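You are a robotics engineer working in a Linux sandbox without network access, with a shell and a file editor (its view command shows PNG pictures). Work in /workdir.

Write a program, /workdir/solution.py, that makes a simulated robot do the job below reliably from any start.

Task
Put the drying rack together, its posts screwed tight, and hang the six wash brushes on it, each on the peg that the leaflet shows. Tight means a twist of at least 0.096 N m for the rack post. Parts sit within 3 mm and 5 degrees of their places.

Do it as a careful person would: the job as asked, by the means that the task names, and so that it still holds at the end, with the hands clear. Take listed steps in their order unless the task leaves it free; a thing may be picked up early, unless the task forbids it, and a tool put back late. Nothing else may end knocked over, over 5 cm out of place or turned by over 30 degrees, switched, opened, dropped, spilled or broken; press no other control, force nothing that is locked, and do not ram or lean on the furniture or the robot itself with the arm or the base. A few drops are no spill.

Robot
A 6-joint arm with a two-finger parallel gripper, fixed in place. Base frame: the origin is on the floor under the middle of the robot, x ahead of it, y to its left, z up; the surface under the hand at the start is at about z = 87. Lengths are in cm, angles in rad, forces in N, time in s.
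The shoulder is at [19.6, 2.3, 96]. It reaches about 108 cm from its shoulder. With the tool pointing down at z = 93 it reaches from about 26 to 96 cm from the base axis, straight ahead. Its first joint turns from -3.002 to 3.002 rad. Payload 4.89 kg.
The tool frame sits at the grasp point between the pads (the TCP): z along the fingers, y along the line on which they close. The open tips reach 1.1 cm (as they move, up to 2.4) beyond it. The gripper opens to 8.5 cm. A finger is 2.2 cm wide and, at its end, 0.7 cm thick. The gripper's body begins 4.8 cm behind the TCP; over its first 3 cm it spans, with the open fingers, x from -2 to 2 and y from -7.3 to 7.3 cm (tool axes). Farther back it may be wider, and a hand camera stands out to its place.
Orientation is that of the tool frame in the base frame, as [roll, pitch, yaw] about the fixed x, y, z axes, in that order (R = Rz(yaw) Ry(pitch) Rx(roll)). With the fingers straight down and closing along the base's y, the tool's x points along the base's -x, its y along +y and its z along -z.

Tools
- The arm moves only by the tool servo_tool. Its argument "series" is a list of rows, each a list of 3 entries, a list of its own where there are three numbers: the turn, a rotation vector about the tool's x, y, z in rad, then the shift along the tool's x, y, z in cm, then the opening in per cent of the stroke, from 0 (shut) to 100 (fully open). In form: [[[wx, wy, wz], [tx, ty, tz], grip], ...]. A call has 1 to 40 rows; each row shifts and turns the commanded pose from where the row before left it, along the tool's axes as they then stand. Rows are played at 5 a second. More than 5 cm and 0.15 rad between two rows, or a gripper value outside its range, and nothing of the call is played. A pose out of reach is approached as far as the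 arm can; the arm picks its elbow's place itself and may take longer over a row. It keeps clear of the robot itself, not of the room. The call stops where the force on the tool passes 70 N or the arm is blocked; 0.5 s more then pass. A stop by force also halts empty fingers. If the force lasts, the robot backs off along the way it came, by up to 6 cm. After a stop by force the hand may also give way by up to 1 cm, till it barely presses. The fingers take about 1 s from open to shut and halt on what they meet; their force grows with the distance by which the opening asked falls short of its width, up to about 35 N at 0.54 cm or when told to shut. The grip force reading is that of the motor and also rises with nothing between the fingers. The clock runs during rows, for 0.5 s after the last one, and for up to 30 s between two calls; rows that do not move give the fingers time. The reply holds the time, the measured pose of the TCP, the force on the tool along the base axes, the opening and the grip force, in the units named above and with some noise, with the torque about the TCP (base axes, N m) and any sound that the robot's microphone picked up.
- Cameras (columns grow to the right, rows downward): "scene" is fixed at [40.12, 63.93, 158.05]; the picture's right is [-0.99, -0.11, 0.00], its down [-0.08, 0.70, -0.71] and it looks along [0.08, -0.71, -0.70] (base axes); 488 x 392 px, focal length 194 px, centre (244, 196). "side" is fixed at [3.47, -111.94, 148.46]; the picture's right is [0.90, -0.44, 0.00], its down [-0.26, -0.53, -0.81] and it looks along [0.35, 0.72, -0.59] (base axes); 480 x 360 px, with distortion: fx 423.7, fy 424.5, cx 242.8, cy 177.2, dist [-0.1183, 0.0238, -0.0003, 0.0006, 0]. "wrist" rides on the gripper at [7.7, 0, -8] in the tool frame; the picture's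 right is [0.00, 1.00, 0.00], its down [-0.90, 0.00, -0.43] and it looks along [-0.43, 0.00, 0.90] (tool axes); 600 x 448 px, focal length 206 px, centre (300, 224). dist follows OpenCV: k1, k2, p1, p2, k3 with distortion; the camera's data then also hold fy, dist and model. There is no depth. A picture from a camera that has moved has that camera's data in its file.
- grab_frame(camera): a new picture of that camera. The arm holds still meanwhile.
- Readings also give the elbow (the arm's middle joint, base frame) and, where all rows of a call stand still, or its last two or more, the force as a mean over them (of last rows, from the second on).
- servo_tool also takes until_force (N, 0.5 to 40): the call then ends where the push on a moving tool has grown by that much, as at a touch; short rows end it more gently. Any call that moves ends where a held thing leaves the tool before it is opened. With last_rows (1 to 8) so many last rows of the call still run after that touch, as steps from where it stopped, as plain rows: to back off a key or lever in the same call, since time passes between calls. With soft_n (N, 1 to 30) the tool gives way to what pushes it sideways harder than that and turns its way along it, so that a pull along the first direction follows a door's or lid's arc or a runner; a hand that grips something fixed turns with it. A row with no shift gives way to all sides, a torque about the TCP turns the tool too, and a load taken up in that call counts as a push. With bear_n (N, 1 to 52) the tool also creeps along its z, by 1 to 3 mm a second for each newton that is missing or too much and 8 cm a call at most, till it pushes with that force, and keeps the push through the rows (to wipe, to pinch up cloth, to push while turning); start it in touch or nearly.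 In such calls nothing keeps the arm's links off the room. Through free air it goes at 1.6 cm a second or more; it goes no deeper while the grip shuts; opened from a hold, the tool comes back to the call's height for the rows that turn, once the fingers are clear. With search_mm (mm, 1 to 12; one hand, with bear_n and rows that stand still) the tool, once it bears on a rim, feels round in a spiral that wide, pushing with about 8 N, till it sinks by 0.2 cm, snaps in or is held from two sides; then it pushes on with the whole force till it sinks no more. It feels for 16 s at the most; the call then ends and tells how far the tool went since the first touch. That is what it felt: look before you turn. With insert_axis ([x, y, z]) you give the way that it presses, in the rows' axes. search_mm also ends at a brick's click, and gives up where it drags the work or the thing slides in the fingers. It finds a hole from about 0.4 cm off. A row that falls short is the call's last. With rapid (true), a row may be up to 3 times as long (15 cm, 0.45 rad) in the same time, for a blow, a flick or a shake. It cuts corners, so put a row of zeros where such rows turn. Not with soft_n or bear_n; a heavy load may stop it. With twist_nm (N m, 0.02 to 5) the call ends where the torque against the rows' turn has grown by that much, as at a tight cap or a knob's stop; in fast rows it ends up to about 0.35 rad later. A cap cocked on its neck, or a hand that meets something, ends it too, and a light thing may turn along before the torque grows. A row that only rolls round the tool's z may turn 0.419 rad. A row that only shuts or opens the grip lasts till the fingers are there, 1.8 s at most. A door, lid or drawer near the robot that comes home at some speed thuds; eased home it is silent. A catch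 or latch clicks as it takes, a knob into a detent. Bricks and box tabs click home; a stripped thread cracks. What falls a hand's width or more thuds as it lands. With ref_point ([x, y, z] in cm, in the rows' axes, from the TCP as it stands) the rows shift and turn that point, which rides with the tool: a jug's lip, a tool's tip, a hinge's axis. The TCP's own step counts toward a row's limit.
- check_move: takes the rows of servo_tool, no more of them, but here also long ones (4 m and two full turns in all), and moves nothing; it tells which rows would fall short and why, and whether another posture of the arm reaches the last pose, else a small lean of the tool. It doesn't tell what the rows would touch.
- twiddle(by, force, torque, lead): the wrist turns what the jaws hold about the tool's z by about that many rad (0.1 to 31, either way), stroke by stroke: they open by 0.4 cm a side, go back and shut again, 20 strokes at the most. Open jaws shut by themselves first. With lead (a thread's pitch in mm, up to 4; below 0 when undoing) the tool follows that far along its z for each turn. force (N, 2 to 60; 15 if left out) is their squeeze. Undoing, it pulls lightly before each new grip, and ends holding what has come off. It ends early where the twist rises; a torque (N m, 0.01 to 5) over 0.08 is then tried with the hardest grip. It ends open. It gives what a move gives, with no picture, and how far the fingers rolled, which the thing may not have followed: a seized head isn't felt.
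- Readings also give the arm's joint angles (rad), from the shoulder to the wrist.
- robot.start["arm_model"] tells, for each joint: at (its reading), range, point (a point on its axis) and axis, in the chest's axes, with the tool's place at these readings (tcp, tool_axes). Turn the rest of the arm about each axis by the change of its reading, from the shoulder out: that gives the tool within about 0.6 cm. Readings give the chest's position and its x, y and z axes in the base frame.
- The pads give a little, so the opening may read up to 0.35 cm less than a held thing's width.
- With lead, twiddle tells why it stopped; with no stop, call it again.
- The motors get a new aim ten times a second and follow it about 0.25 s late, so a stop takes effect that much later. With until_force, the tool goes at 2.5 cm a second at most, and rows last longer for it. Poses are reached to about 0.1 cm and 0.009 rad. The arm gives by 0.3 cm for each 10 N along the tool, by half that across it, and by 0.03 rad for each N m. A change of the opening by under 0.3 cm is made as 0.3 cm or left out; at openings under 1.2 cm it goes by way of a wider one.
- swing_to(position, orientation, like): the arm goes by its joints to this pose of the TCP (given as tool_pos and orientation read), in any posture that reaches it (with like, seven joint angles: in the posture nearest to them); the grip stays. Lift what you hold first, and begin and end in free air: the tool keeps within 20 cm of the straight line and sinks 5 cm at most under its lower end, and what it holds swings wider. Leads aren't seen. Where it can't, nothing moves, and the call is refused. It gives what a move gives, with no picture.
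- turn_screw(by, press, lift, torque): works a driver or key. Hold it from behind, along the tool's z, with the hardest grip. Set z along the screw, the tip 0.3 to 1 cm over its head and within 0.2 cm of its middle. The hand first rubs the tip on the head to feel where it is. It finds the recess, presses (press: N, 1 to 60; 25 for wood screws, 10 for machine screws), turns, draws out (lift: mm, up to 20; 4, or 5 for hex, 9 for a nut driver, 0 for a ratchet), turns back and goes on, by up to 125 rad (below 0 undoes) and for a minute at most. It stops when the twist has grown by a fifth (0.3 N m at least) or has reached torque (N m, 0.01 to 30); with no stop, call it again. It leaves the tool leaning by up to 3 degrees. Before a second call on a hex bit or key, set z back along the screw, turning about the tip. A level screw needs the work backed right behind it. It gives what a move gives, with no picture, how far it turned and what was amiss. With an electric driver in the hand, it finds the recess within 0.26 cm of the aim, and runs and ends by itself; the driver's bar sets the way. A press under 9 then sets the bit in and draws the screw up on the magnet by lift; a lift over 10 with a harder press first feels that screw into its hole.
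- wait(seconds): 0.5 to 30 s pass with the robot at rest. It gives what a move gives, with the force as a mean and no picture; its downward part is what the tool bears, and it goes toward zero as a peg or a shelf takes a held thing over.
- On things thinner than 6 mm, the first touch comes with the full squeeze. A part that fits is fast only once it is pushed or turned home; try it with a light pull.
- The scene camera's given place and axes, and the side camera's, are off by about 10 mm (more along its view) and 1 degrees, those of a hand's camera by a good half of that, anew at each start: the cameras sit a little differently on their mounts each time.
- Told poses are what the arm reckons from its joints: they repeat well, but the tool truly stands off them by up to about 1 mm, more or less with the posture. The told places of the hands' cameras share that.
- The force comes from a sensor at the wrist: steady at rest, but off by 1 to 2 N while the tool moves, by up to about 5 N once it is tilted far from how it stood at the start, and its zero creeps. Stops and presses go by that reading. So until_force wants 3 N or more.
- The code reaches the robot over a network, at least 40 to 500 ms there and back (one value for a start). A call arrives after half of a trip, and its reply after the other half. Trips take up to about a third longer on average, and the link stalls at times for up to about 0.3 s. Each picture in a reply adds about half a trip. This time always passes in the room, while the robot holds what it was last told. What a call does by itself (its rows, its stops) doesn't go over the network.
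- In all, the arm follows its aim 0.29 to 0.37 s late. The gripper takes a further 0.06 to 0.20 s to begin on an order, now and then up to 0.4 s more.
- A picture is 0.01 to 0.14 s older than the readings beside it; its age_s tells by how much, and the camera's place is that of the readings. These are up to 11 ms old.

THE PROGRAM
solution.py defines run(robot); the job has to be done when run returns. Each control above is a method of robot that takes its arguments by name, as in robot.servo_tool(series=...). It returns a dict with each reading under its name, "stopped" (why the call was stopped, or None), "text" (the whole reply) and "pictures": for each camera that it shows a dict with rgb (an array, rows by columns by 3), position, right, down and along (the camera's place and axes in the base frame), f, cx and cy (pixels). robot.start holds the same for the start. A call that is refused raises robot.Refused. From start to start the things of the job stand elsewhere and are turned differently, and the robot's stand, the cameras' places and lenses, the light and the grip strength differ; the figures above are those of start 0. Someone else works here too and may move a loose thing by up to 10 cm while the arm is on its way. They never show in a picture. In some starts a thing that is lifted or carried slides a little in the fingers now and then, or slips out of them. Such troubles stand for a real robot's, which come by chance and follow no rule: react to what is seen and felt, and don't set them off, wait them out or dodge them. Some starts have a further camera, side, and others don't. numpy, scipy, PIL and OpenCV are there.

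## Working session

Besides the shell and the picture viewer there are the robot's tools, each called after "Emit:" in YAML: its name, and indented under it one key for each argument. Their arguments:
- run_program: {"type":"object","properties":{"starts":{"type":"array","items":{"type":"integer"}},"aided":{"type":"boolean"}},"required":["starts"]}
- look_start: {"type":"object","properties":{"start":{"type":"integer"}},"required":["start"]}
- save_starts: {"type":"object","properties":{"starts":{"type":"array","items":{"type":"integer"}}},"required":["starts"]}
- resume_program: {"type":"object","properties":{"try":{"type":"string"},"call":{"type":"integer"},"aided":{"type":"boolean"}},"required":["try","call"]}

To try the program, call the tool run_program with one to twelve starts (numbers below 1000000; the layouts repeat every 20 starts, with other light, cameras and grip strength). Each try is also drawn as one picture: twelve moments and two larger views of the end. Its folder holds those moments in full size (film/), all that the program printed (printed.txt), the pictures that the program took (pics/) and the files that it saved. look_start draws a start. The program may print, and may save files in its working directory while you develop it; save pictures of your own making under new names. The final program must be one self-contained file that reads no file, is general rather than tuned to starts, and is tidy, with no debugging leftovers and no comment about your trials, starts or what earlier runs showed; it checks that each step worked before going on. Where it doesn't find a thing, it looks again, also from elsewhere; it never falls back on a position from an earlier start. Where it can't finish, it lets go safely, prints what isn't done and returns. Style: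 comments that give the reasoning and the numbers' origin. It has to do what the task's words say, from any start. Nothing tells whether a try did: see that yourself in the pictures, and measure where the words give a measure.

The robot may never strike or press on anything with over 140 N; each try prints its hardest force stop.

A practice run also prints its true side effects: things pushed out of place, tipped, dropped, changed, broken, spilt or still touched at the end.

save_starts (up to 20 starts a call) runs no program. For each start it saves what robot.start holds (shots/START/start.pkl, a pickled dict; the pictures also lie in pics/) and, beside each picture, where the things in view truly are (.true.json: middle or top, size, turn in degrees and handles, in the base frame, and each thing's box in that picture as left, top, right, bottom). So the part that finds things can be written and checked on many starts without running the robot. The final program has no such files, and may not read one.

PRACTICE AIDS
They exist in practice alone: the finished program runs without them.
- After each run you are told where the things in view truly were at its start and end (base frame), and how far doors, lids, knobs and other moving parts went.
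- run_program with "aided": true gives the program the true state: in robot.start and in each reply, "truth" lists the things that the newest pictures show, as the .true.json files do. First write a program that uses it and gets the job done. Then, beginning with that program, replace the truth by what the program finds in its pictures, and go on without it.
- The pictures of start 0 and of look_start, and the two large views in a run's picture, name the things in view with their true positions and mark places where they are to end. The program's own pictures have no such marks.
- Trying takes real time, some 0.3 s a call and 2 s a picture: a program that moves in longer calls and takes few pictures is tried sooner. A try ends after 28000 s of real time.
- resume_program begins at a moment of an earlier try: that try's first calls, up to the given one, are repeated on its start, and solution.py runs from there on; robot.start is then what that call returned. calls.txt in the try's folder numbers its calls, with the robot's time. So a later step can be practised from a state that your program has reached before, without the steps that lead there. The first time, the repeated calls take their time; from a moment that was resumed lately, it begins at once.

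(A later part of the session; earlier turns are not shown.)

```bash
cd /workdir && cat src/d_parts.py src/e_room.py
```

```text
# ---------------------------------------------------------------------------------------------
# The parts. Sizes were measured in close pictures of them, in cm.
# ---------------------------------------------------------------------------------------------
class Part:
    """What a kind of thing looks like, the boxes that it fills, and how it may be held.

    `paint` are points on its plain faces and `tint` is their tone less the table's. `rests` are
    the ways in which it lies on the table. `even` says that half a turn about z leaves it the
    same. `grain` is the step, in cm, of a search for it.
    """

    def __init__(self, name, edges, boxes, paint, tint, grips=(), rests=(np.eye(4),), even=False, grain=0.25):
        self.name, self.edges, self.boxes = name, Edges(edges), boxes
        self.paint, self.tint = np.array(paint, float), np.array(tint)
        self.grips, self.rests, self.even, self.grain = grips, rests, even, grain
        self.middle = (np.min(boxes, axis=(0, 1)) + np.max(boxes, axis=(0, 1))) / 2

    def likeness(self, tones):
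        # Shade and glare change brightness by a half, and wash out a third of a strong hue.
        spread = np.r_[0.5, np.full(2, 0.07 + 0.3 * norm(self.tint[1:]))]
        return np.exp(-0.5 * (((tones - self.tint) / spread) ** 2).sum(-1))

    def astray(self, A, B):
        """How far the part at pose A is from filling its place at pose B."""
        return norm(apply(A, self.paint)[:, None] - apply(B, self.paint), axis=2).min(1).max()

    def blocks(self, T):
        return [block(low, high, T) for low, high in self.boxes]


class Grip:
    """The tool's pose T in a part's axes, with the widths that go with it.

    In `frame` the fingers close along y, lean about y and reach down to the point `low`. They
    come open by `opening` from `clear` cm away, and then are told the width `shut`.
    """

    def __init__(self, low, width, opening, lean=0.0, flip=0.0, shut=0.0, clear=5.0, frame=np.eye(4)):
        tips = shift(*low) @ shift(z=1.1 * abs(np.sin(lean)))
        self.T = frame @ tips @ spin(Y, lean) @ spin(Z, flip) @ DOWN @ shift(z=-tip_reach(width))
        self.width, self.opening, self.shut, self.clear = width, opening, shut, clear


FLIPS = (0.0, np.pi)  # the camera to one side or the other
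LEANS = (0.0, 0.35, -0.35)  # leaning gains 7 cm of reach
ROUND = np.radians([0, 30, -30, 60, -60, 90, -90, 120, -120, 150, -150, 180])

# Base: origin under its middle, x to the right as seen from the front, y toward the studs. It
# is wider than the gripper opens, so it is held by the wall between its recesses; once the
# dishes are in, their end walls are pinched with it.
BASE_TOP, STUD_TOP, RECESS_FLOOR = 1.95, 3.2, 1.25
STUDS = ((-7.6, 2.4), (7.6, 2.4))
RECESSES = ((-5.8, -1.7), (5.8, -1.7))
BASE = Part(
    "base",
    np.vstack([prism(oblong(24.4, 9.8, 0.62), 0, BASE_TOP, pitch=0.3)]
              + [outline(oblong(11.16, 4.14, 0, x, y)[::-1], BASE_TOP, side=0.8, pitch=0.3) for x, y in RECESSES]
              + [rod((x, y, BASE_TOP + 0.1), (x, y, STUD_TOP - 0.2), 0.22, pitch=0.1) for x, y in STUDS]),
    [((-12.2, -4.9, 0), (12.2, 4.9, BASE_TOP))] + [((x - 0.25, y - 0.25, BASE_TOP), (x + 0.25, y + 0.25, STUD_TOP)) for x, y in STUDS],
    box(np.linspace(-11, 11, 23), (1.0, 1.6, 3.2, 4.2, -4.3), (BASE_TOP,)), (-0.6, -0.17, 0.21),
    [Grip((-1.2, 0, RECESS_FLOOR + 0.13), 0.44, 2.5, flip=flip, clear=4.0, frame=spin(Z, np.pi / 2)) for flip in FLIPS],
    grain=0.4)
FILLED_BASE_GRIPS = [Grip((-1.7, 0, RECESS_FLOOR + 0.5), 0.9, 2.8, lean, flip, clear=4.0, frame=spin(Z, np.pi / 2))
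                     for lean in (0, 0.2, -0.2) for flip in FLIPS]

# Dish: origin under its middle, x along it. The tips stay above the recess's 0.7 cm deep wall.
DISH_TOP = 1.66
DISH = Part(
    "dish",
    np.vstack([outline(oblong(10.96, 3.96, 0.5), DISH_TOP, side=1.4),
               outline(oblong(10.5, 3.5, 0.28)[::-1], DISH_TOP, side=1.4)]),
    [((-5.5, -2, 0), (5.5, 2, DISH_TOP))],
    box(np.linspace(-4.5, 4.5, 13), (-1, 0, 1), (1.0,)), (0.3, -0.16, 0.18),
    [Grip((x, 0, 0.9), 3.96, 5.4, lean, flip, shut=3.6) for x in (0, 2.5, -2.5) for lean in LEANS for flip in FLIPS],
    even=True, grain=0.2)

# Post: origin in the middle of its foot, z up to the brass pin. Standing, it is taken from above,
# as deep as its pin allows; lying, it is taken from the side, with the camera toward its foot.
POST_SHOULDER, POST_TOP = 16.9, 18.8
POST = Part(
    "post",
    np.vstack([rod((0, 0, 0.2), (0, 0, POST_SHOULDER - 0.2), 0.99),
               outline(circle(0, 0, 0.95), POST_SHOULDER, side=3, pitch=0.15),
               outline(circle(0, 0, 0.97), 0, -1, side=3, pitch=0.15),
               rod((0, 0, POST_SHOULDER + 0.2), (0, 0, POST_TOP - 0.4), 0.38, pitch=0.1),
               outline(circle(0, 0, 0.24), POST_TOP, side=1, pitch=0.1)]),
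    [((-0.95, -0.95, 0), (0.95, 0.95, POST_SHOULDER)), ((-0.38, -0.38, POST_SHOULDER), (0.38, 0.38, POST_TOP))],
    box((0,), (0,), np.linspace(1, 16, 31)), (-0.2, 0.07, -0.15),
    [Grip((0, 0, POST_SHOULDER - 4.2), 2.0, 3.6, flip=flip, clear=8.0) for flip in ROUND]
    + [Grip((x, 0, -0.8), 2.0, 3.4, lean, np.pi, frame=spin(Y, -np.pi / 2)) for x in (12, 9, 15) for lean in (0.35, 0.6, 0.1)],
    [shift(z=1.0) @ spin(Y, np.pi / 2)])

# Holder: a slab with two pins, on which the posts stand at first.
HOLDER_TOP = 1.2
HOLDER = Part(
    "holder", prism(oblong(12.0, 5.6), 0, HOLDER_TOP),
    [((-6, -2.8, 0), (6, 2.8, HOLDER_TOP)), ((-3.5, -0.3, 0), (3.5, 0.3, 2.3))],
    box(np.linspace(-5.3, 5.3, 11), (-2, 2), (HOLDER_TOP,)), (-0.85, 0.155, -0.1), even=True, grain=0.3)

# Rail: origin under the middle of the bar, x along it, the pegs pointing to -y. A finger fits
# between two pegs.
RAIL_TOP, RAIL_HALF, PEG_HEIGHT, PEG_LENGTH = 1.6, 1.2, 0.8, 3.1
PEGS = [(k - 2.5) * 3.79 for k in range(6)]
PEG = np.vstack([rod((0, 0, 0.3), (0, 0, 2.5), 0.19), rod((0, 0, 2.75), (0, 0, 3.07), 0.29, 0.12, pitch=0.1),
                 outline(circle(0, 0, 0.29), 2.73, side=0.5, pitch=0.12)])
RAIL = Part(
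    "rail",
    np.vstack([prism(oblong(23.0, 2 * RAIL_HALF), 0, RAIL_TOP)]
              + [outline(circle(x, 0, 0.46), RAIL_TOP, pitch=0.1) for x, _ in STUDS]
              + [moved(shift(x, -RAIL_HALF, PEG_HEIGHT) @ spin(X, np.pi / 2), PEG) for x in PEGS]),
    [((-11.5, -RAIL_HALF, 0), (11.5, RAIL_HALF, RAIL_TOP))]
    + [((x - 0.2, -RAIL_HALF - PEG_LENGTH, 0.6), (x + 0.2, -RAIL_HALF, 1.0)) for x in PEGS],
    box(np.linspace(-6, 6, 13), (-0.6, 0, 0.6), (RAIL_TOP,)), (0.14, 0.01, -0.06),
    [Grip((0, 0, 0.28), 2.4, 4.0, lean, flip) for lean in (0, 0.25, -0.25) for flip in FLIPS])

# Brush: origin in the middle of its eye, x from the bristles to the eye, z through the flat side.
# At first the brushes lie across the two bars of a rest.
BRUSH_HALF, EYE_RADIUS, ON_REST = 0.31, 0.48, 1.55
REST_BARS = [((x - 0.5, -2.2, -ON_REST), (x + 0.5, 2.2, -0.35)) for x in (-1.15, -9.65)]


def brush(colour, width, length, tint):
    end, half = 0.94 - length, width / 2
    ferrule = end + 4.58
    flank = np.array([(ferrule, half), (ferrule + 0.55, half), (ferrule + 2.05, 0.63),
                      (-4.5, 0.685), (-2.05, 0.59), (-0.52, 0.72)])
    handle = np.vstack([flank * (1, -1), arc(0, 0, 0.89, -2.2, 2.2)[1:-1], flank[::-1]])
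    bristles = [(end + 2.7, half - 0.04), (end, half - 0.09), (end, 0.09 - half), (end + 2.7, 0.04 - half)]
    edges = [prism(handle, -BRUSH_HALF, BRUSH_HALF, closed=False, pitch=0.15),
             outline(circle(0, 0, EYE_RADIUS), BRUSH_HALF, pitch=0.08),
             outline(bristles, 0.26, side=0.5, closed=False)]
    edges += [outline([(x, -half), (x, half)], BRUSH_HALF, closed=False) for x in (end + 2.73, ferrule)]
    boxes = [((ferrule + 1.3, -0.7, -BRUSH_HALF), (0.9, 0.7, BRUSH_HALF)),
             ((end, -half, -BRUSH_HALF), (ferrule + 1.3, half, BRUSH_HALF))]
    # The handle's belly is gripped with a lean: hanging it, the hand then points a little down,
    # which keeps the wrist off its straight, singular posture. On the table the tips go less deep.
    grips = [Grip((x, 0, low), 1.37, 2.7, lean) for x in (-4.5, -3.0) for low in (-0.88, -0.2) for lean in (0.35, 0.5, 0.2, 0.65)]
    grips += [Grip((x, 0, -0.2), 1.37, 2.7, lean, flip) for x in (-4.5, -2.2) for lean in (0, -0.35, 0.35) for flip in FLIPS]
    return Part(colour + " brush", np.vstack(edges), boxes, box(np.linspace(ferrule + 0.5, -1, 20), (-0.25, 0.25), (0,)),
                tint, grips, [shift(z=BRUSH_HALF)])


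# In the order in which the leaflet shows them on the pegs, from left to right: widest first.
BRUSHES = [brush("red", 3.4, 15.1, (-0.75, 1.05, 0.02)), brush("yellow", 3.0, 14.7, (-0.42, 0.04, -1.4)),
           brush("green", 2.6, 14.3, (-0.6, -0.78, -0.26)), brush("blue", 2.2, 13.9, (-0.58, -0.67, 0.78)),
           brush("white", 1.8, 13.5, (0.3, -0.14, 0.14)), brush("black", 1.4, 13.1, (-1.15, -0.11, 0.16))]


# ---------------------------------------------------------------------------------------------
# Keeping clear: the arm is a set of spheres, what stands about is a set of boxes.
# ---------------------------------------------------------------------------------------------
# The robot's own camera mast and its head, triangulated in pictures of the scene camera.
MAST = [block((-11.7, -18.9, 80), (-7.7, -14.9, 160)), block((-11, -21, 151), (3, -7, 162))]


def hand_spheres(width):
    """Rows of x, y, z and radius, in the tool's axes: fingers, links, body and camera."""
    half, tip = width / 2, tip_reach(width)
    finger = [(x, half + 0.4, tip - back, 0.42) for x in (-0.75, 0, 0.75) for back in (0.38, 1.2)]
    finger += [(0, half + 1.0, tip - 2.6, 1.2), (0, half + 1.5, tip - 4.5, 1.8),
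               (0, half / 2 + 3.0, -4.6, 2.2), (0, 4.3, -7.0, 2.5)]
    body = [(0, 0, -7.6, 3.0), (0, 0, -11.0, 4.2), (0, 0, -15.0, 4.2), (0, 0, -19.0, 4.5),
            (8.3, 0, -9.3, 2.9), (5.0, 0, -11.5, 2.2)]
    return np.vstack([finger, np.multiply(finger, (1, -1, 1, 1)), body])


def frame_points(blocks):
    """Spheres of no size over the boxes' edges and faces: they stand for a part that moves."""
    points = np.vstack([apply(middle, box(*[np.linspace(-h, h, 2 + int(2 * h / 1.7)) for h in half]))
                        for middle, half in blocks])
    return np.c_[points, np.zeros(len(points))]


class Room:
    """Gaps between the arm, with what it holds, and a set of boxes, the first being the table."""

    MARGIN = 1.2  # cm: rows cut corners, and the boxes' places are known only so well

    def __init__(self, arm, blocks, load=None, width=None):
        self.arm = arm
        blocks = blocks + MAST
        self.into = np.array([inv(middle) for middle, _ in blocks])
        self.half = np.array([half for _, half in blocks])
        self.hand = hand_spheres(arm.width if width is None else width)
        if load is not None:
            self.hand = np.vstack([self.hand, load])

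    def distances(self, spheres):
        """The gap from each box to the nearest of these spheres."""
        out = np.abs(spheres[:, :3] @ self.into[:, :3, :3].transpose(0, 2, 1)
                     + self.into[:, None, :3, 3]) - self.half[:, None]
        return (norm(np.maximum(out, 0), axis=2) + np.minimum(out.max(2), 0) - spheres[:, 3]).min(1)

    def gaps(self, T):
        """The gap to each box and the joint angles; None for a pose that the arm can't take, or
        only with its elbow or its wrist all but straight."""
        q = self.arm.chain.joints(T)
        if self.arm.chain.spare(q) < 0.03 or q[2] < 0.15 or abs(np.sin(q[4])) < 0.15:
            return None, None
        hand = np.c_[apply(T, self.hand[:, :3]), self.hand[:, 3]]
        return self.distances(np.vstack([hand, self.arm.chain.spheres(T, q)])), q

    def gap(self, *poses):
        """The least gap at these poses; far below zero if one of them is out of reach. The table
        is known to within 0.1 cm, so any gap to it counts as ample."""
        least = np.inf
        for T in poses:
            gaps = self.gaps(T)[0]
            if gaps is None or gaps[0] < 0:
                return -100.0
            least = min(least, gaps[1:].min())
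        return least

    def passes(self, start, goal, least):
        last = self.arm.chain.joints(start)
        for T in self.arm.way(start, goal, stride=1.2, swing=0.08):
            gaps, q = self.gaps(T)
            if gaps is None or (gaps < least).any() or (last is not None and np.abs(q - last).max() > 0.5):
                return False
            last = q
        return True

    def path(self, start, goal, heights, stations):
        """The shortest clear way: straight, or backing off, rising and passing by a station."""
        here, there = self.gaps(start)[0], self.gaps(goal)[0]
        if there is None or there.min() < -0.1:
            return None
        # The hand may leave, or come to, a box that is nearer than the margin, but no nearer.
        least = np.minimum(self.MARGIN, there if here is None else np.minimum(here, there)) - 0.15

        def raised(T, z):
            return pose((T[0, 3], T[1, 3], max(T[2, 3], z)), T[:3, :3])

        ways = []
        for z, back, fore in itertools.product([0, *heights], (0, 6), (0, 6)):
            leave, come = start @ shift(z=-back), goal @ shift(z=-fore)
            a, b = raised(leave, z), raised(come, z)
            middles = [[], [pose(a[:3, 3], b[:3, :3])], [pose(b[:3, 3], a[:3, :3])]]
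            for x, y in stations:
                spot = (x, y, max(a[2, 3], b[2, 3]))
                middles.append([pose(spot, a[:3, :3]), pose(spot, b[:3, :3])])
            ways += [[start, leave, a, *middle, b, come, goal] for middle in middles]
        ways = [[start] + [b for a, b in zip(way, way[1:]) if not np.allclose(a, b)] for way in ways]
        ways.sort(key=lambda way: sum(apart(a, b) + 2.0 for a, b in zip(way, way[1:])))
        known = {}

        def clear(a, b):
            key = a.tobytes() + b.tobytes()
            if key not in known:
                known[key] = self.passes(a, b, least)
            return known[key]

        return next((way[1:] or [goal] for way in ways if all(map(clear, way, way[1:]))), None)


def hand_turn(side, tilt=0.0):
    """Fingers down with the camera toward the heading `side`, then tipped toward the camera."""
    return spin(Z, side) @ spin(Y, -tilt) @ DOWN


def gaze(mount, target, turn, distance):
    """The tool's pose that shows the target 15 degrees over the picture's middle, off the fingers."""
    sight = apply(mount, distance * np.array([0, -np.sin(0.26), np.cos(0.26)]))
    return pose(np.asarray(target) - turn[:3, :3] @ sight, turn[:3, :3])
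```

```bash
cd /workdir && cat src/f_bench.py
```

```text
# ---------------------------------------------------------------------------------------------
# The bench: what is known to be where, how to get about, and how to look for things.
# ---------------------------------------------------------------------------------------------
# A doubt of a pose is four numbers: sideways and up in cm, tilt and turn in rad. One view tells
# little about depth, so a thing whose height is known is fitted in its plane only.
IN_PLANE = (0.4, 0.0, 0.0, 0.04)


class Thing:
    def __init__(self, part):
        self.part = part
        self.T = None  # where it was last seen
        self.lost = True  # it isn't known to be there now
        self.seat = None  # its pose in the base's axes, once it is seen in its place
        self.tight = False  # of a post: the twist was felt

    @property
    def middle(self):
        return apply(self.T, self.part.middle)


class Bench:
    def __init__(self, robot):
        self.robot, self.arm = robot, Arm(robot)
        self.lens = None
        self.base, self.rail, self.holder = Thing(BASE), Thing(RAIL), Thing(HOLDER)
        self.dishes, self.posts = [Thing(DISH), Thing(DISH)], [Thing(POST), Thing(POST)]
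        self.brushes = [Thing(part) for part in BRUSHES]
        self.things = [self.base, *self.posts, self.holder, *self.dishes, self.rail, *self.brushes]
        self.held = self.grip = self.hold = None  # the thing in the hand, and the tool in its axes
        # The desk's axes are those of the base as first found, with y toward the leaflet. Until
        # then the whole table counts as filled to the leaflet's height, 26.5 cm.
        self.desk = shift(z=87.0)
        self.fixtures = [block((-200, -200, -50), (200, 200, 27.5), self.desk)]
        self.rest_bars = {}

    @property
    def table(self):
        return self.desk[2, 3]

    def inward(self, place):
        """The heading from a place to the arm's foot: the camera's easiest side."""
        return bearing(self.arm.chain.foot[:2] - place[:2])

    def from_front(self, place):
        """The side, counted from the inward one, that is the desk's front."""
        return wrap(heading(self.desk) - np.pi / 2 - self.inward(place))

    # Getting about.

    def blocks(self, *without):
        return [one for thing in self.things if thing.T is not None and thing not in without
                for one in thing.part.blocks(thing.T)]

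    def room(self, *without, width=None, loaded=True):
        """The room without some things; leaving out the base leaves out what sits on it."""
        if self.base in without:
            without += tuple(thing for thing in self.things if thing.seat is not None)
        load = frame_points(self.held.part.blocks(inv(self.hold))) if self.held and loaded else None
        return Room(self.arm, self.fixtures + sum(self.rest_bars.values(), []) + self.blocks(self.held, *without), load, width)

    def way_to(self, goal):
        foot = self.arm.chain.foot
        middle = bearing(goal[:3, 3] + self.arm.aim[:3, 3] - 2 * foot)
        stations = [apply(self.desk, (0, -12, 0))[:2], foot[:2] + 50 * np.array([np.cos(middle), np.sin(middle)])]
        return self.room().path(self.arm.aim, goal, self.table + np.array([6, 8, 11, 15, 20, 25, 31]), stations)

    def travel(self, goal, **pace):
        way = self.way_to(goal)
        if way is None:
            raise Trouble("no clear way leads to %s" % np.round(goal[:3, 3]))
        self.arm.go(*way, **pace)

    # Looking.

    def snap(self):
        picture = self.robot.grab_frame(camera="wrist")["pictures"]["wrist"]
        if self.lens is None:
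            self.lens = Lens(inv(self.arm.T) @ told_camera(picture))
        # The picture's axes are given more finely than the tool's angles.
        hand = pose(self.arm.T[:3, 3], (told_camera(picture) @ inv(self.lens.told))[:3, :3])
        if self.held:
            self.held.T = hand @ inv(self.hold)
        return View(picture, hand, self.arm.width, self.lens)

    def look(self, target, distance, sides, tilt=0.0, most=1):
        """Views of a place from the first `most` of these sides that the arm can get to. The
        sides count from the inward one; where the arm is too short, the hand leans outward."""
        views, inward = [], self.inward(target)
        for side in sides:
            room = self.room()
            turns = (spin(apply(spin(Z, inward), Y), away) @ hand_turn(inward + side, tilt) for away in (0.0, 0.2, 0.4, 0.6))
            poses = (gaze(self.lens.mount, target, turn, distance) for turn in turns)
            ways = (self.way_to(T) for T in poses if room.gap(T, shift(z=-2) @ T) > 2.0)
            way = next((way for way in ways if way), None)
            if way:
                self.arm.go(*way)
                views.append(self.snap())
            if len(views) == most:
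                break
        return views

    def measure(self, thing, T, views, doubt, pivot=None):
        """Fit a thing near T. The doubt holds about its middle, or, as six numbers, in the axes
        of a given pivot. Posts that are screwed on count as part of the base."""
        part, own = thing.part, [thing]
        table = part.edges.table
        if thing is self.base:
            own += [post for post in self.posts if post.seat is not None]
            table = np.vstack([table] + [moved(post.seat, POST.edges.table) for post in own[1:]])
        if pivot is None:
            pivot, doubt = pose(part.middle, T[:3, :3].T), np.array(doubt)[[0, 0, 1, 2, 2, 3]]
        screens = self.blocks(*own, *(other for other in self.things if other.lost))
        views = [view.behind(screens) for view in views]
        found = fit(Edges(moved(inv(pivot), table)), T @ pivot, views, doubt)
        found.T = found.T @ inv(pivot)
        paint = apply(found.T, part.paint)
        agree = [one for view in views for one in part.likeness(tone(view.colours(paint)) - view.wood)[view.shows(paint)]]
        found.likeness = np.sum(agree) / max(len(agree), 4)
        return found

    def settle(self, thing, T):
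        """Note where a thing is. What sits on the base goes with it, and a brush that lies at
        the rest's height tells where the rest's bars are."""
        thing.T, thing.lost = T, False
        for other in self.things:
            if thing is self.base and other.seat is not None:
                other.T = T @ other.seat
        if thing in self.brushes and lean(T) < 0.03 and abs(T[2, 3] - self.table - ON_REST) < 0.15:
            self.rest_bars[thing] = [block(low, high, T) for low, high in REST_BARS]

    def plausible(self, thing, T):
        """On the desk, not one of the leaflet's drawings, and not in the place of its twin."""
        middle = apply(T, thing.part.middle)
        x, y, _ = apply(inv(self.desk), middle)
        twins = [other for other in self.things if other.part is thing.part and other is not thing and not other.lost]
        return (-55 < x < 35 and -35 < y < (5.5 if abs(x) < 18 else 28)
                and all(norm(twin.middle - middle) > 1.5 for twin in twins))

    def spot(self, thing, views, centre, half, rests, doubt=IN_PLANE):
        """The fits that a search of these views leads to, best first. A rest of None is upright."""
        fits = []
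        for rest in rests:
            if rest is None:
                places = search_standing(0.99, self.table + 4, self.table + 16, views, centre, half)
                guesses = [shift(x, y, self.table + HOLDER_TOP) for x, y in places]
            else:
                guesses = search_lying(thing.part, shift(z=self.table) @ rest, views, centre, half)
            fits += [self.measure(thing, T, views, doubt) for T in [T for T in guesses if self.plausible(thing, T)][:6]]
        return sorted(fits, key=lambda found: -found.merit)

    # Finding the desk, and the camera's true place.

    def sight_base(self, view, centre, half):
        """The base as one view shows it, while the camera's place is still in doubt."""
        guesses = search_lying(BASE, shift(z=self.table), [view], centre, half)[:4]
        fits = []
        for T in guesses + [self.base.T] * (not self.base.lost):
            T = self.measure(self.base, T, [view], (1.2, 2.0, 0.015, 0.03)).T
            fits.append(self.measure(self.base, T, [view], (0.1, 0.1, 0.1, 0.01, 0.01, 0.01), np.eye(4)))
        return max([found for found in fits if found.count > 200], key=lambda found: found.merit, default=Fit(None))

    def sweep(self, direction):
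        """A view outward from 48 cm off the foot, high over whatever stands on the table."""
        foot = self.arm.chain.foot
        place = (foot[0] + 48 * np.cos(direction), foot[1] + 48 * np.sin(direction), self.table + 31)
        way = self.way_to(pose(place, hand_turn(direction + np.pi, -0.2)[:3, :3]))
        if way:
            self.arm.go(*way)
        return self.snap() if way else None

    def find_desk(self):
        foot = self.arm.chain.foot
        first = bearing(self.arm.T[:3, 3] - foot)
        self.base.lost = True
        for swing in (0.0, 0.5, -0.5, 1.0, -1.0, 1.5, -1.5, 2.0, -2.0):
            view = self.sweep(first + swing)
            if view is None:
                continue
            eye, along = view.camera[:3, 3], view.camera[:3, 2]
            found = self.sight_base(view, eye + along * (self.table - eye[2]) / along[2], 45)
            if found.good:
                view = self.sweep(bearing(found.T[:3, 3] - foot)) or view
                found = self.sight_base(view, found.T[:3, 3], 20)
            if found.merit > 0.6:
                break
        else:
            raise Trouble("the rack's base is nowhere to be seen")
        # Bare table shows in front of the base, and the leaflet behind it.
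        T = level(*found.T[:2, 3], self.table, heading(found.T))
        patch = box(np.linspace(-12, 12, 25), np.linspace(-20, -7, 14), (0,))

        def woodiness(desk):
            places = apply(desk, patch)
            hue = (tone(view.colours(places)) - view.wood)[view.shows(places), 1:]
            return np.sum(norm(hue, axis=1) < 0.07) / max(len(hue), 20)

        self.set_desk(max((T, T @ spin(Z, np.pi)), key=woodiness))
        self.settle(self.base, T)
        self.calibrate_camera()

    def set_desk(self, desk):
        """Box in the table, the wall and the leaflet, which leans back at 53 degrees from just
        behind the base. Until the survey, all to the left of the base counts as high as a post."""
        self.desk = desk
        self.fixtures = [block((-200, -32, -50), (200, 40, 0), desk), block((-200, 28, 0), (200, 60, 100), desk),
                         block((-27, 0, -20), (27, 36, 0), desk @ shift(y=6) @ spin(X, np.radians(53))),
                         block((-55, -14, 0), (-16, 30, 20.5), desk)]

    def calibrate_camera(self):
        """Sight the base from several sides, tilts and distances; from afar first, as the
        camera's error may put the base 3 cm from where it seems to be."""
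        base, views = self.base, []
        for distance, tilt, sides, most in ((32, 0.0, (0, 1.6, -1.6, 0.9, -0.9), 3), (28, 0.45, (0.3, -0.8, 1.2), 1),
                                            (18, 0.0, (-1.2, 1.2, 0, 2.0, -2.0), 2), (18, 0.45, (0.8, -0.5, 0), 1),
                                            (20, -0.25, (0, 0.8, -0.8), 1)):
            new = self.look(base.middle - 3 * self.desk[:3, 1], distance, sides, tilt, most)
            sightings = [(view, self.sight_base(view, base.middle, 16)) for view in new]
            sightings = self.sight_again(views, 0.4) + [(view, found) for view, found in sightings if found.merit > 0.6]
            views = [view for view, _ in sightings]
            if len(sightings) >= 2:
                last = sightings[-1][1].T
                self.settle(base, calibrate(self.lens, level(*last[:2, 3], base.T[2, 3], heading(last)), sightings)[0])
                self.desk = shift(z=base.T[2, 3] - self.table) @ self.desk
        self.lens.doubt_px = 4
        sightings = self.sight_again(views, 0.2)
        T, agreeing = calibrate(self.lens, base.T, sightings) if len(sightings) >= 5 else (None, 0)
        if agreeing < 5:
            self.lens = Lens(self.lens.told)
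            self.desk = shift(z=87.0 - self.table) @ self.desk
            raise Trouble("only %d views of the base agree" % agreeing)
        self.settle(base, T)
        self.set_desk(T if T[:3, 1] @ self.desk[:3, 1] > 0 else T @ spin(Z, np.pi))

    def sight_again(self, views, doubt):
        fits = [fit(BASE.edges, self.base.T, [view], np.repeat([doubt, doubt / 40], 3)) for view in views]
        return [(view, found) for view, found in zip(views, fits) if found.merit > 0.6]

    # Finding the things.

    def overview(self, side=0.0):
        """Views of the desk's middle and of its left, from 40 cm and from the front."""
        views = []
        for place, swing in (((-2, -10, 0), 0.0), ((-26, -8, 0), 0.0), ((-18, -6, 0), -1.0)):
            target = apply(self.desk, place)
            front = self.from_front(target) + swing + side
            views += self.look(target, 40, (front, front + 0.5, front - 0.5, 0.0))
        return views

    def review(self, views, centre, half):
        """Check the loose things that these views show, and search them for those that are missing."""
        loose = [thing for thing in self.things if thing.seat is None and thing not in (self.base, self.held)]
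        for thing in loose:
            if not thing.lost:
                found = self.measure(thing, thing.T, views, IN_PLANE)
                thing.lost = found.count > 100 and not found.good
        for thing in loose:
            if thing.lost:
                rest = None if thing in self.posts else shift(z=ON_REST) if thing in self.brushes else np.eye(4)
                fits = self.spot(thing, views, centre, half, [rest])
                if fits and fits[0].merit > 0.58:
                    self.settle(thing, fits[0].T)

    def survey(self):
        self.review(self.overview(), apply(self.desk, (-12, -8, 0)), 36)
        for post in self.posts:
            if post.lost:
                self.find(post)
        # Behind the posts, 6 cm or more from them, stands a jar that is 18 cm high.
        behind = max(apply(inv(self.desk), post.middle)[1] for post in self.posts) + 5.0
        self.fixtures[-1] = block((-55, behind, 0), (-22, 30, 18.2), self.desk)
        for twins in (self.dishes, self.posts):
            twins.sort(key=lambda thing: np.inf if thing.lost else thing.middle @ self.desk[:3, 0])

    def find(self, thing):
        """Look for a thing that may not be where it was: first round there, then all over the desk."""
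        part = thing.part
        rests = [shift(z=z) @ rest for rest in part.rests for z in (0.0, 1.3)] + [None] * (part is POST)
        for attempt in range(4):
            if attempt % 2 == 0 and thing.T is not None:
                centre, half = np.r_[thing.middle[:2], self.table], 22
                views = self.look(centre, 34, np.array([0, 1.0, -1.0, 0.5, -0.5]) + 0.6 * attempt, 0.2, 2)
            else:
                centre, half = apply(self.desk, (-10, -5, 0)), 42
                views = self.overview(0.35 * (attempt - 1))
            if not views:
                continue
            fits = [self.measure(thing, thing.T, views, (0.5, 0.5, 0.05, 0.05))] if thing.T is not None else []
            if not fits or fits[0].merit < 0.6:
                fits = sorted(fits + self.spot(thing, views, centre, half, rests, (0.6, 0.8, 0.1, 0.05)), key=lambda found: -found.merit)
            for guess in [found for found in fits if found.merit > 0.3][:2]:
                thing.T = guess.T
                close = self.look(thing.middle, 22, (0.8, -0.8, 0, 1.6, -1.6), 0.2 if thing.middle[2] < self.table + 5 else -0.5, 2)
                found = self.measure(thing, guess.T, views + close, (0.5, 0.8, 0.2, 0.05))
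                if found.good and (not close or self.measure(thing, found.T, close, (0.1, 0.1, 0.02, 0.01)).good):
                    self.settle(thing, self.levelled(thing, found, close or views).T)
                    return self.review(views, centre, half)
        raise Trouble("the %s is nowhere to be seen" % part.name)

    def levelled(self, thing, found, views):
        """The same fit with the thing lying flat or standing upright, unless that fits worse."""
        middle = pose(apply(found.T, thing.part.middle))
        for rest in [np.eye(4), *thing.part.rests]:
            up = found.T[:3, :3] @ rest[2, :3]
            if up[2] > 0.9:
                T = middle @ spin(unit(np.cross(up, Z)), np.arccos(min(up[2], 1))) @ inv(middle) @ found.T
                flat = self.measure(thing, T, views, (0.15, 0.15, 0.0, 0.02))
                if flat.merit > self.measure(thing, found.T, views, (0.05, 0.05, 0.01, 0.01)).merit - 0.04:
                    return flat
        return found
```

```bash
cd /workdir && cat src/g_job.py src/x_dev.py
```

```text
# ---------------------------------------------------------------------------------------------
# Handling: taking a thing, bringing it to its seat, and letting go.
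# ---------------------------------------------------------------------------------------------
def raised(T, height):
    return shift(z=height) @ T


class Handler(Bench):
    """A berth is a list of poses that a thing is to go through, the last being its seat."""

    def free_grips(self, thing, T, grips):
        """The grips that the hand can take on a thing at T, the roomiest first."""
        rooms = {opening: self.room(thing, width=opening, loaded=False) for opening in {grip.opening for grip in grips}}
        gaps = [min(rooms[grip.opening].gap(T @ grip.T, T @ grip.T @ shift(z=-grip.clear)), 0.7) for grip in grips]
        return [grips[k] for k in np.argsort(np.negative(gaps), kind="stable") if gaps[k] > 0]

    def berth_for(self, thing, grip, hold, berths):
        room = self.room(thing, width=grip.opening, loaded=False)
        return next((k for k, berth in enumerate(berths) if room.gap(*(T @ hold for T in berth)) > 0), None)

    def serving(self, thing, grips, berths):
        return next((grip for grip in grips if self.berth_for(thing, grip, grip.T, berths) is not None), None)

    def take(self, thing, berths, grips=None):
        """Grip a thing, if possible in a way that serves at a berth, after a last close look."""
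        free = self.free_grips(thing, thing.T, grips or thing.part.grips)
        if not free:
            thing.lost = True
            raise Trouble("the fingers can't get at the %s" % thing.part.name)
        grip = self.serving(thing, free, berths) or free[0]
        if abs(self.arm.width - grip.opening) > 0.25:
            self.arm.fingers(grip.opening)
        self.travel(thing.T @ grip.T @ shift(z=-grip.clear))
        found = self.measure(thing, thing.T, [self.snap()], IN_PLANE)
        if found.good:
            self.settle(thing, found.T)
        thing.lost, thing.tight = True, False  # until it is in the hand: a failed grip may shift it
        if not found.good:
            raise Trouble("the %s is not where it was" % thing.part.name)
        at = thing.T @ grip.T
        self.arm.go(at @ shift(z=1.0 - grip.clear), stride=1.0)
        if self.arm.feel(at, 6.0, stride=0.5):
            raise Trouble("the fingers met something %.1f cm before the %s" % (apart(self.arm.T, at), thing.part.name))
        width = self.arm.fingers(grip.shut)
        if abs(width - grip.width) > 0.35:
            self.arm.fingers(grip.opening)
            raise Trouble("the fingers shut to %.1f cm on the %s" % (width, thing.part.name))
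        self.held, self.grip, self.hold = thing, grip, inv(thing.T) @ self.arm.T
        thing.lost = False

    def lift(self, height):
        self.arm.go(raised(self.arm.aim, height), stride=0.7)

    def let_go(self, away=None):
        """Open, and draw the fingers back: along themselves, unless another way is given."""
        thing, grip = self.held, self.grip
        thing.T, thing.lost, self.held = self.arm.T @ inv(self.hold), True, None
        self.arm.fingers(grip.opening)
        self.arm.go(self.arm.aim @ shift(z=-grip.clear) if away is None else pose(away) @ self.arm.aim, stride=1.0)

    def regard_held(self, view):
        """See how the thing sits in the fingers. It can slide along the pads and turn between
        them, but is taken to have done so only if that fits the view clearly better."""
        T, pads = view.hand @ inv(self.hold), self.hold @ shift(z=1.5)
        still = self.measure(self.held, T, [view], (0.15, 0.06, 0.05, 0.006, 0.015, 0.01), pads)
        slid = self.measure(self.held, T, [view], (1.2, 0.1, 1.2, 0.015, 0.25, 0.02), pads)
        found = slid if slid.merit > still.merit + 0.03 else still
        if not found.good:
            raise Trouble("the %s can't be made out in the fingers" % self.held.part.name)
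        self.held.T, self.hold = found.T, inv(found.T) @ view.hand

    def regard_host(self, host, view):
        found = self.measure(host, host.T, [view], (0.25, 0, 0, 0.02) if host is self.base else (0.15, 0.1, 0.04, 0.01))
        if not found.good:
            self.base.lost = True
            raise Trouble("the %s is not where it was" % host.part.name)
        self.settle(host, found.T)

    def bring(self, thing, host, seats, stand_offs, lift, low_over=None):
        """Bring a thing to the last stand-off before one of its seats on the host, and return that
        seat. At each stand-off one view shows both the thing and the host, so that the errors of
        the camera and of the arm cancel."""
        def berths():
            return [[host.T @ shift(*offset) @ seat for offset in [*stand_offs, (0, 0, 0)]] for seat in seats]

        if not self.held:
            self.take(thing, berths())
            self.lift(lift)
        k = self.berth_for(thing, self.grip, self.hold, berths())
        if k is None:
            self.set_down(lambda T: self.serving(thing, self.free_grips(thing, T, thing.part.grips), berths()))
            raise Trouble("the %s has to be taken another way" % thing.part.name)
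        if low_over is not None and (self.arm.T @ inv(self.hold))[2, 3] < self.table + 6:
            # Stay low as far as the free table in front of the base: a slip does least harm so.
            via = self.base.T @ low_over @ self.hold
            if self.room().gap(via) > 0.5 and self.way_to(via):
                self.travel(via)
        last = len(stand_offs) - 1
        for stage in [*range(last + 1), last, last]:
            self.travel(berths()[k][stage] @ self.hold)
            view = self.snap()
            self.regard_held(view)
            self.regard_host(host, view)
            error = step_between(berths()[k][stage], thing.T)
            if stage == last and norm(error[:3]) < 0.25 and norm(error[3:]) < 0.03:
                break
        self.arm.go(berths()[k][last] @ self.hold, stride=0.5)
        # The arm's least turn, 0.009 rad, moves a post's foot by 0.13 cm: make up for it by a shift.
        for _ in range(2):
            error = np.array(stand_offs[last]) - self.offset(host, seats[k])
            if norm(error) > 0.07:
                self.arm.go(pose(host.T[:3, :3] @ error) @ self.arm.aim)
        return seats[k]

    def offset(self, host, seat):
        """Where the held thing is, from its seat, in the host's axes."""
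        return (inv(host.T) @ self.arm.T @ inv(self.hold))[:3, 3] - seat[:3, 3]

    def lower(self, seat, enough):
        """Lower the held thing onto its seat on the base, by feel. If it stops higher than
        `enough` it bears on a rim: then feel round for the way in, or else take it up again."""
        start = self.arm.aim
        self.arm.feel(raised(start, -self.offset(self.base, seat)[2] - 0.4), 4.0, stride=0.2)
        if self.offset(self.base, seat)[2] > enough:
            self.arm.play([], settle=8, bear_n=10, search_mm=4, insert_axis=(-self.arm.aim[2, :3]).tolist())
        if self.arm.width < self.grip.width - 0.35:
            raise Trouble("the %s has left the fingers" % self.held.part.name)
        *aside, high = self.offset(self.base, seat)
        if high > enough or norm(aside) > 0.6:
            self.arm.go(start, stride=0.5)
            raise Trouble("the %s stopped %.1f cm over its seat" % (self.held.part.name, high))

    def set_down(self, serves=lambda T: True):
        """Lay the held thing on a free patch of table, in a pose that serves."""
        thing, room, rest = self.held, self.room(), self.held.part.rests[0]
        for x, y, yaw in itertools.product((0, -5, 5, -10, 10), (-13, -17, -10), ROUND):
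            T = self.desk @ level(x, y, 0, yaw + np.pi / 2) @ pose(-apply(rest, thing.part.middle) * (1, 1, 0)) @ rest
            if room.gap(raised(T, 0.4) @ self.hold, raised(T, 3) @ self.hold) > 1.0 and serves(T):
                self.travel(raised(T, 3) @ self.hold)
                self.arm.feel(raised(T, -0.5) @ self.hold, 4.0)
                return self.let_go()
        raise Trouble("there is no room to lay the %s down" % thing.part.name)

    def recover(self):
        """After trouble: note if the held thing is gone, and bring empty fingers clear."""
        if self.held and (self.arm.width < self.grip.width - 0.35 or "left the tool" in (self.arm.stopped or "")):
            self.held.T, self.held.lost = self.arm.T @ inv(self.hold), True
            self.held = None
        room, back = self.room(), self.arm.aim @ shift(z=-5)
        if not self.held and room.gap(self.arm.aim) < 1.0 and room.gaps(back)[0] is not None:
            self.arm.go(back, stride=1.0)


# ---------------------------------------------------------------------------------------------
# The job.
# ---------------------------------------------------------------------------------------------
TWIST = 0.15  # N m
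HANGING = pose(turn=np.c_[Z, -X, -Y])  # a brush with its eye up and its flat side to the front
EYE_PLAY = 0.29  # cm by which a brush's eye hangs below the middle of its peg


class Job(Handler):
    def know(self, thing):
        """Make sure of the base's place, and of this thing's."""
        for one in (self.base, thing):
            if one.lost:
                self.find(one)

    def seated(self, thing, seat, slack):
        """Whether a thing, where it was last seen, is on this seat; if so, that is noted."""
        if thing is not self.held and not thing.lost and thing.part.astray(thing.T, self.base.T @ seat) < slack:
            thing.seat = seat
        return thing.seat is not None

    def confirm(self, thing, seat, views, slack, doubt=IN_PLANE):
        """Check in these views that a thing that was just let go is on its seat."""
        base = self.measure(self.base, self.base.T, views, (0.15, 0, 0, 0.01))
        if base.good:
            self.settle(self.base, base.T)
        found = self.measure(thing, self.base.T @ seat, views, doubt)
        thing.T, thing.lost = found.T if found.good else thing.T, not found.good
        if not self.seated(thing, seat, slack):
            thing.lost = True
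            raise Trouble("the %s is not seen in its place" % thing.part.name)

    # The base.

    def best_stand(self, sliding):
        """The nearest place for the base where it faces the front, is clear of the other things,
        and has its studs within the reach of a hand that points down. None if it is there."""
        base, chain = self.base, self.arm.chain
        now = inv(self.desk) @ base.T
        facing = abs(heading(now)) < 0.6
        room = self.room(base, loaded=False)
        reach = chain.radius(self.table + STUD_TOP + POST_SHOULDER - 1.0)

        def cost(T):
            short = max(norm(apply(self.desk @ T, (*stud, 0))[:2] - chain.foot[:2]) for stud in STUDS) - reach
            return apart(T, now) + 10 * abs(np.sin(heading(T) - heading(now))) + 20 * max(short, 0)

        def gap(T):
            return room.distances(frame_points(BASE.blocks(self.desk @ T)[:1]))[3:].min()

        # The leaflet may stand askew by a quarter: the more to a side, the more to the front.
        stands = [level(x, y, 0, yaw) for x in np.arange(-10, 11.0) for y in np.arange(-14, 0.1, 0.5)
                  for yaw in np.arange(-3, 4) * 0.1 if y <= -0.25 * abs(x) - 12.2 * abs(yaw) - 0.4]
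        least = min(0.7, gap(now)) - 0.1
        for T in sorted(stands, key=cost):
            if facing and cost(now) - cost(T) < 10:
                return None
            between = [now @ nudge(step_between(now, T) * s) for s in np.linspace(0, 1, 8)[1:-1]] if sliding else []
            if gap(T) > 0.7 and all(gap(step) > least for step in between):
                return self.desk @ T
        return None if facing else base.T @ spin(Z, np.pi)

    def turn_base(self):
        """The brushes can't be hung from the leaflet's side, so the recesses must face the front."""
        base = self.base
        self.know(base)
        if self.held is not base and base.T[:3, 1] @ self.desk[:3, 1] > 0.8:
            return
        goal = self.best_stand(False)
        if goal is None:
            goal = level(*base.T[:2, 3], self.table, heading(base.T))
        if not self.held:
            self.take(base, [[raised(goal, 3.7), goal]])
            self.lift(3.7)
        self.travel(raised(goal, 3.7) @ self.hold, stride=1.5, swing=0.08)
        self.arm.feel(raised(goal, -0.6) @ self.hold, 12.0)
        self.leave_base()

    def draw_base(self):
        """Slide the base, with its dishes, nearer if a stud is out of reach."""
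        base = self.base
        for _ in range(3):
            self.know(base)
            goal = self.best_stand(True)
            if goal is None:
                return
            self.take(base, [[goal]], FILLED_BASE_GRIPS)
            self.arm.feel(goal @ self.hold, 30.0, stride=0.5)
            self.leave_base()

    def leave_base(self):
        base = self.base
        self.let_go()
        self.settle(base, level(*base.T[:2, 3], self.table, heading(base.T)))
        found = self.measure(base, base.T, self.look(base.middle, 20, (0, 0.8, -0.8)), (1.0, 0, 0, 0.08))
        if not found.good:
            base.lost = True
            raise Trouble("the base is not where it was put")
        self.settle(base, found.T)

    # The parts, in the leaflet's order.

    def put_dish(self, k):
        dish, seat = self.dishes[k], shift(*RECESSES[k], RECESS_FLOOR)
        self.know(dish)
        if self.seated(dish, seat, 0.3):
            return
        seats = sorted((seat, seat @ spin(Z, np.pi)), key=lambda T: -(self.base.T @ T)[:3, 0] @ dish.T[:3, 0])
        self.lower(self.bring(dish, self.base, seats, [(0, 0, 1.6)], 2.0), 0.3)
        self.let_go()
        self.confirm(dish, seat, [self.snap()], 0.3)

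    def put_post(self, k):
        post, seat = self.posts[k], shift(*STUDS[k], BASE_TOP)
        self.know(post)
        if post.tight and self.seated(post, seat, 0.3):
            return
        # Before it is screwed, the post rests 0.45 cm over its seat; on top of the stud, 1.25 cm.
        if self.held or POST.astray(post.T, self.base.T @ raised(seat, 0.3)) > 1.2:
            seats = [seat @ spin(Z, turn - np.pi / 2) for turn in ROUND]
            self.lower(self.bring(post, self.base, seats, [(0, 0, 2.2)], 3.0), 0.85)
            if lean(self.arm.T @ DOWN) > 0.04:
                self.let_go()
                raise Trouble("the post stands on its stud, and has to be taken from above")
        else:
            self.take(post, [], POST.grips[:len(ROUND)])
        self.screw(post, self.base.T @ seat)
        views = self.look(apply(post.T, (0, 0, 10)), 24, (0.5, -0.5, 0, 1.0, -1.0), -0.6)
        self.confirm(post, seat, views, 0.3, (0.4, 0, 0, 0))

    def screw(self, post, stud):
        """Centre the hand over the stud, and turn the post that it holds there until it is tight."""
        post.T, post.lost, self.held = stud, True, None
        self.arm.fingers(2.8)
        self.arm.go(level(*stud[:2, 3], self.arm.aim[2, 3], heading(self.arm.aim)) @ DOWN, stride=0.5)
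        for _ in range(2):  # the thread has four turns of 1 mm, and a call rolls five
            self.arm.adopt(self.robot.twiddle(by=31, force=25, torque=TWIST, lead=1.0))
            post.tight = "torque asked" in (self.arm.stopped or "")
            if post.tight:
                break
        self.arm.fingers(3.6)
        self.arm.go(raised(self.arm.aim, 8), stride=1.5)
        if not post.tight:
            raise Trouble("the post does not come tight")

    def put_rail(self):
        rail, seat = self.rail, shift(0, STUDS[0][1], BASE_TOP + POST_SHOULDER)
        self.know(rail)
        if self.seated(rail, seat, 0.3):
            return
        self.bring(rail, self.base, [seat], [(0, -4.0, 2.8), (0, 0, 2.8)], 2.0, shift(0, -11, 2.5))
        self.lower(seat, 0.3)
        self.let_go()
        self.confirm(rail, seat, [self.snap()], 0.3)

    def hang_brush(self, k):
        brush, rail = self.brushes[k], self.rail
        seat = shift(PEGS[k], -RAIL_HALF - PEG_LENGTH / 2, PEG_HEIGHT) @ HANGING
        hung = raised(rail.seat @ seat, -EYE_PLAY)
        self.know(brush)
        if self.seated(brush, hung, 0.7):
            return
        self.bring(brush, rail, [seat], [(0, -3.6, 0), (0, -2.5, 0)], 2.0, level(PEGS[k] / 2, -7.0, 3.0, np.pi / 2))
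        start = self.arm.aim
        self.arm.feel(pose(-self.offset(rail, seat)[1] * rail.T[:3, 1]) @ start, 3.0, stride=0.2)
        if self.offset(rail, seat)[1] < -0.3:
            self.arm.go(start, stride=0.5)
            raise Trouble("the %s met the peg's knob" % brush.part.name)
        self.arm.go(raised(self.arm.aim, 0.07 - EYE_PLAY), stride=0.1)
        self.let_go(-4.0 * rail.T[:3, 1])
        self.confirm(brush, hung, [self.snap()], 0.7, (0.4, 0.15, 0.06, 0.1))

    def attempt(self, name, step, *details):
        for count in range(8):
            try:
                if count:
                    self.recover()
                step(*details)
                return True
            except Trouble as trouble:
                print("%s: %s" % (name, trouble))
        return False

    def work(self):
        steps = [("find the desk", self.find_desk), ("survey", self.survey), ("turn the base", self.turn_base),
                 ("left dish", self.put_dish, 0), ("right dish", self.put_dish, 1), ("draw the base near", self.draw_base),
                 ("right post", self.put_post, 1), ("left post", self.put_post, 0), ("rail", self.put_rail)]
        steps += [(part.name, self.hang_brush, k) for k, part in enumerate(BRUSHES)]
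        for step in steps:
            if not self.attempt(*step):
                print("not done:", step[0])
                return
        target = apply(self.base.T, (0, 0, 12))
        self.look(target, 30, self.from_front(target) + np.array([0, 0.4, -0.4]), -0.6)


def run(robot):
    Job(robot).work()


import pickle, time as _time
np.set_printoptions(precision=3, suppress=True, linewidth=220)
LOG = []; NOTES = []
def _dev():
    global run
    calls = [0]
    class Spy:
        def __init__(self, robot):
            self._r = robot; self.start = robot.start; self.Refused = robot.Refused
        def __getattr__(self, name):
            f = getattr(self._r, name)
            def g(**k):
                r = f(**k); calls[0] += 1
                if r.get('truth') is not None: Spy.truth = r['truth']
                if name != 'grab_frame':
                    odd = [(a, str(b)[:120]) for a, b in r.items() if not a.startswith('stopped') and a not in ('text','pictures','truth','time','tool_pos','orientation','contact_force','ft_torque','grip_width','finger_force','joint angles','elbow','chest position','chest axes',"joints allow a turn about the tool's z of") and 'mean' not in a]
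                    print('    #%d %s t%.0f' % (calls[0], name[:5], r['time']), len(k.get('series', [])), {a: b for a, b in k.items() if a not in ('series', 'insert_axis')} or '', r['tool_pos'], 'F', r['contact_force'], 'w', r['grip_width'], (r.get('stopped') or '')[:70], odd or '')
                return r
            return g
    Spy.truth = None
    snap, measure, attempt, offset = Bench.snap, Bench.measure, Job.attempt, Job.offset
    def snap2(self):
        v = snap(self); v.n = len(LOG); v.truth = Spy.truth
        LOG.append(dict(call=calls[0], jpg=cv2.imencode('.png', v.rgb.astype(np.uint8))[1], f=v.f, centre=v.centre, hand=v.hand, width=v.width, truth=Spy.truth, mount=self.lens.mount, told=self.lens.told,
                        state=[(t.T, t.lost, t.seat) for t in self.things], desk=self.desk, fixtures=list(self.fixtures), held=self.things.index(self.held) if self.held else None, hold=self.hold,
                        grip=vars(self.grip) if self.grip else None, doubt_px=self.lens.doubt_px))
        print('    #%d view %d' % (calls[0], v.n))
        return v
    def measure2(self, thing, T, views, doubt, pivot=None):
        f = measure(self, thing, T, views, doubt, pivot)
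        if not quiet[0]:
            print('      fit %s v%s s%.2f l%.2f n%d' % (thing.part.name, [v.n for v in views], f.support, f.likeness, f.count), 'step', step_between(T, f.T), 'mid', apply(f.T, thing.part.middle))
        return f
    quiet = [0]
    def hush(name):
        old = getattr(Bench, name)
        def new(self, *a, **k):
            quiet[0] += 1; t0 = _time.process_time()
            try: r = old(self, *a, **k)
            finally: quiet[0] -= 1
            rs = r if isinstance(r, list) else [r]
            print('      %s %s cpu %.1f' % (name, a[0].part.name if name == 'spot' else '', _time.process_time() - t0), *['[%s s%.2f l%.2f n%d]' % (f.T[:3, 3].round(1), f.support, f.likeness, f.count) for f in rs[:3] if f.T is not None])
            return r
        setattr(Bench, name, new)
    hush('spot'); hush('sight_base')
    def attempt2(self, name, *step):
        print('==', name, '#%d' % calls[0], 'cpu %.0f' % _time.process_time())
        def spy(*a):
            try: step[0](*a)
            except Trouble as t: NOTES.append('#%d %s: %s' % (calls[0], name, t)); raise
        r = attempt(self, name, spy, *step[1:])
        if name.startswith('find'): print('   mount', step_between(self.lens.told, self.lens.mount), 'desk', self.desk[:3, 3], np.degrees(heading(self.desk)))
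        return r
    def offset2(self, host, seat):
        o = offset(self, host, seat); print('      offset', o); return o
    Bench.snap, Bench.measure, Job.attempt, Job.offset = snap2, measure2, attempt2, offset2
    plain = run
    def run(robot):
        try: plain(Spy(robot))
        finally:
            pickle.dump(LOG, open('log.pkl', 'wb')); print('.' * 1500); print('\n'.join(NOTES)); print('cpu %.0f' % _time.process_time())
_dev()
```

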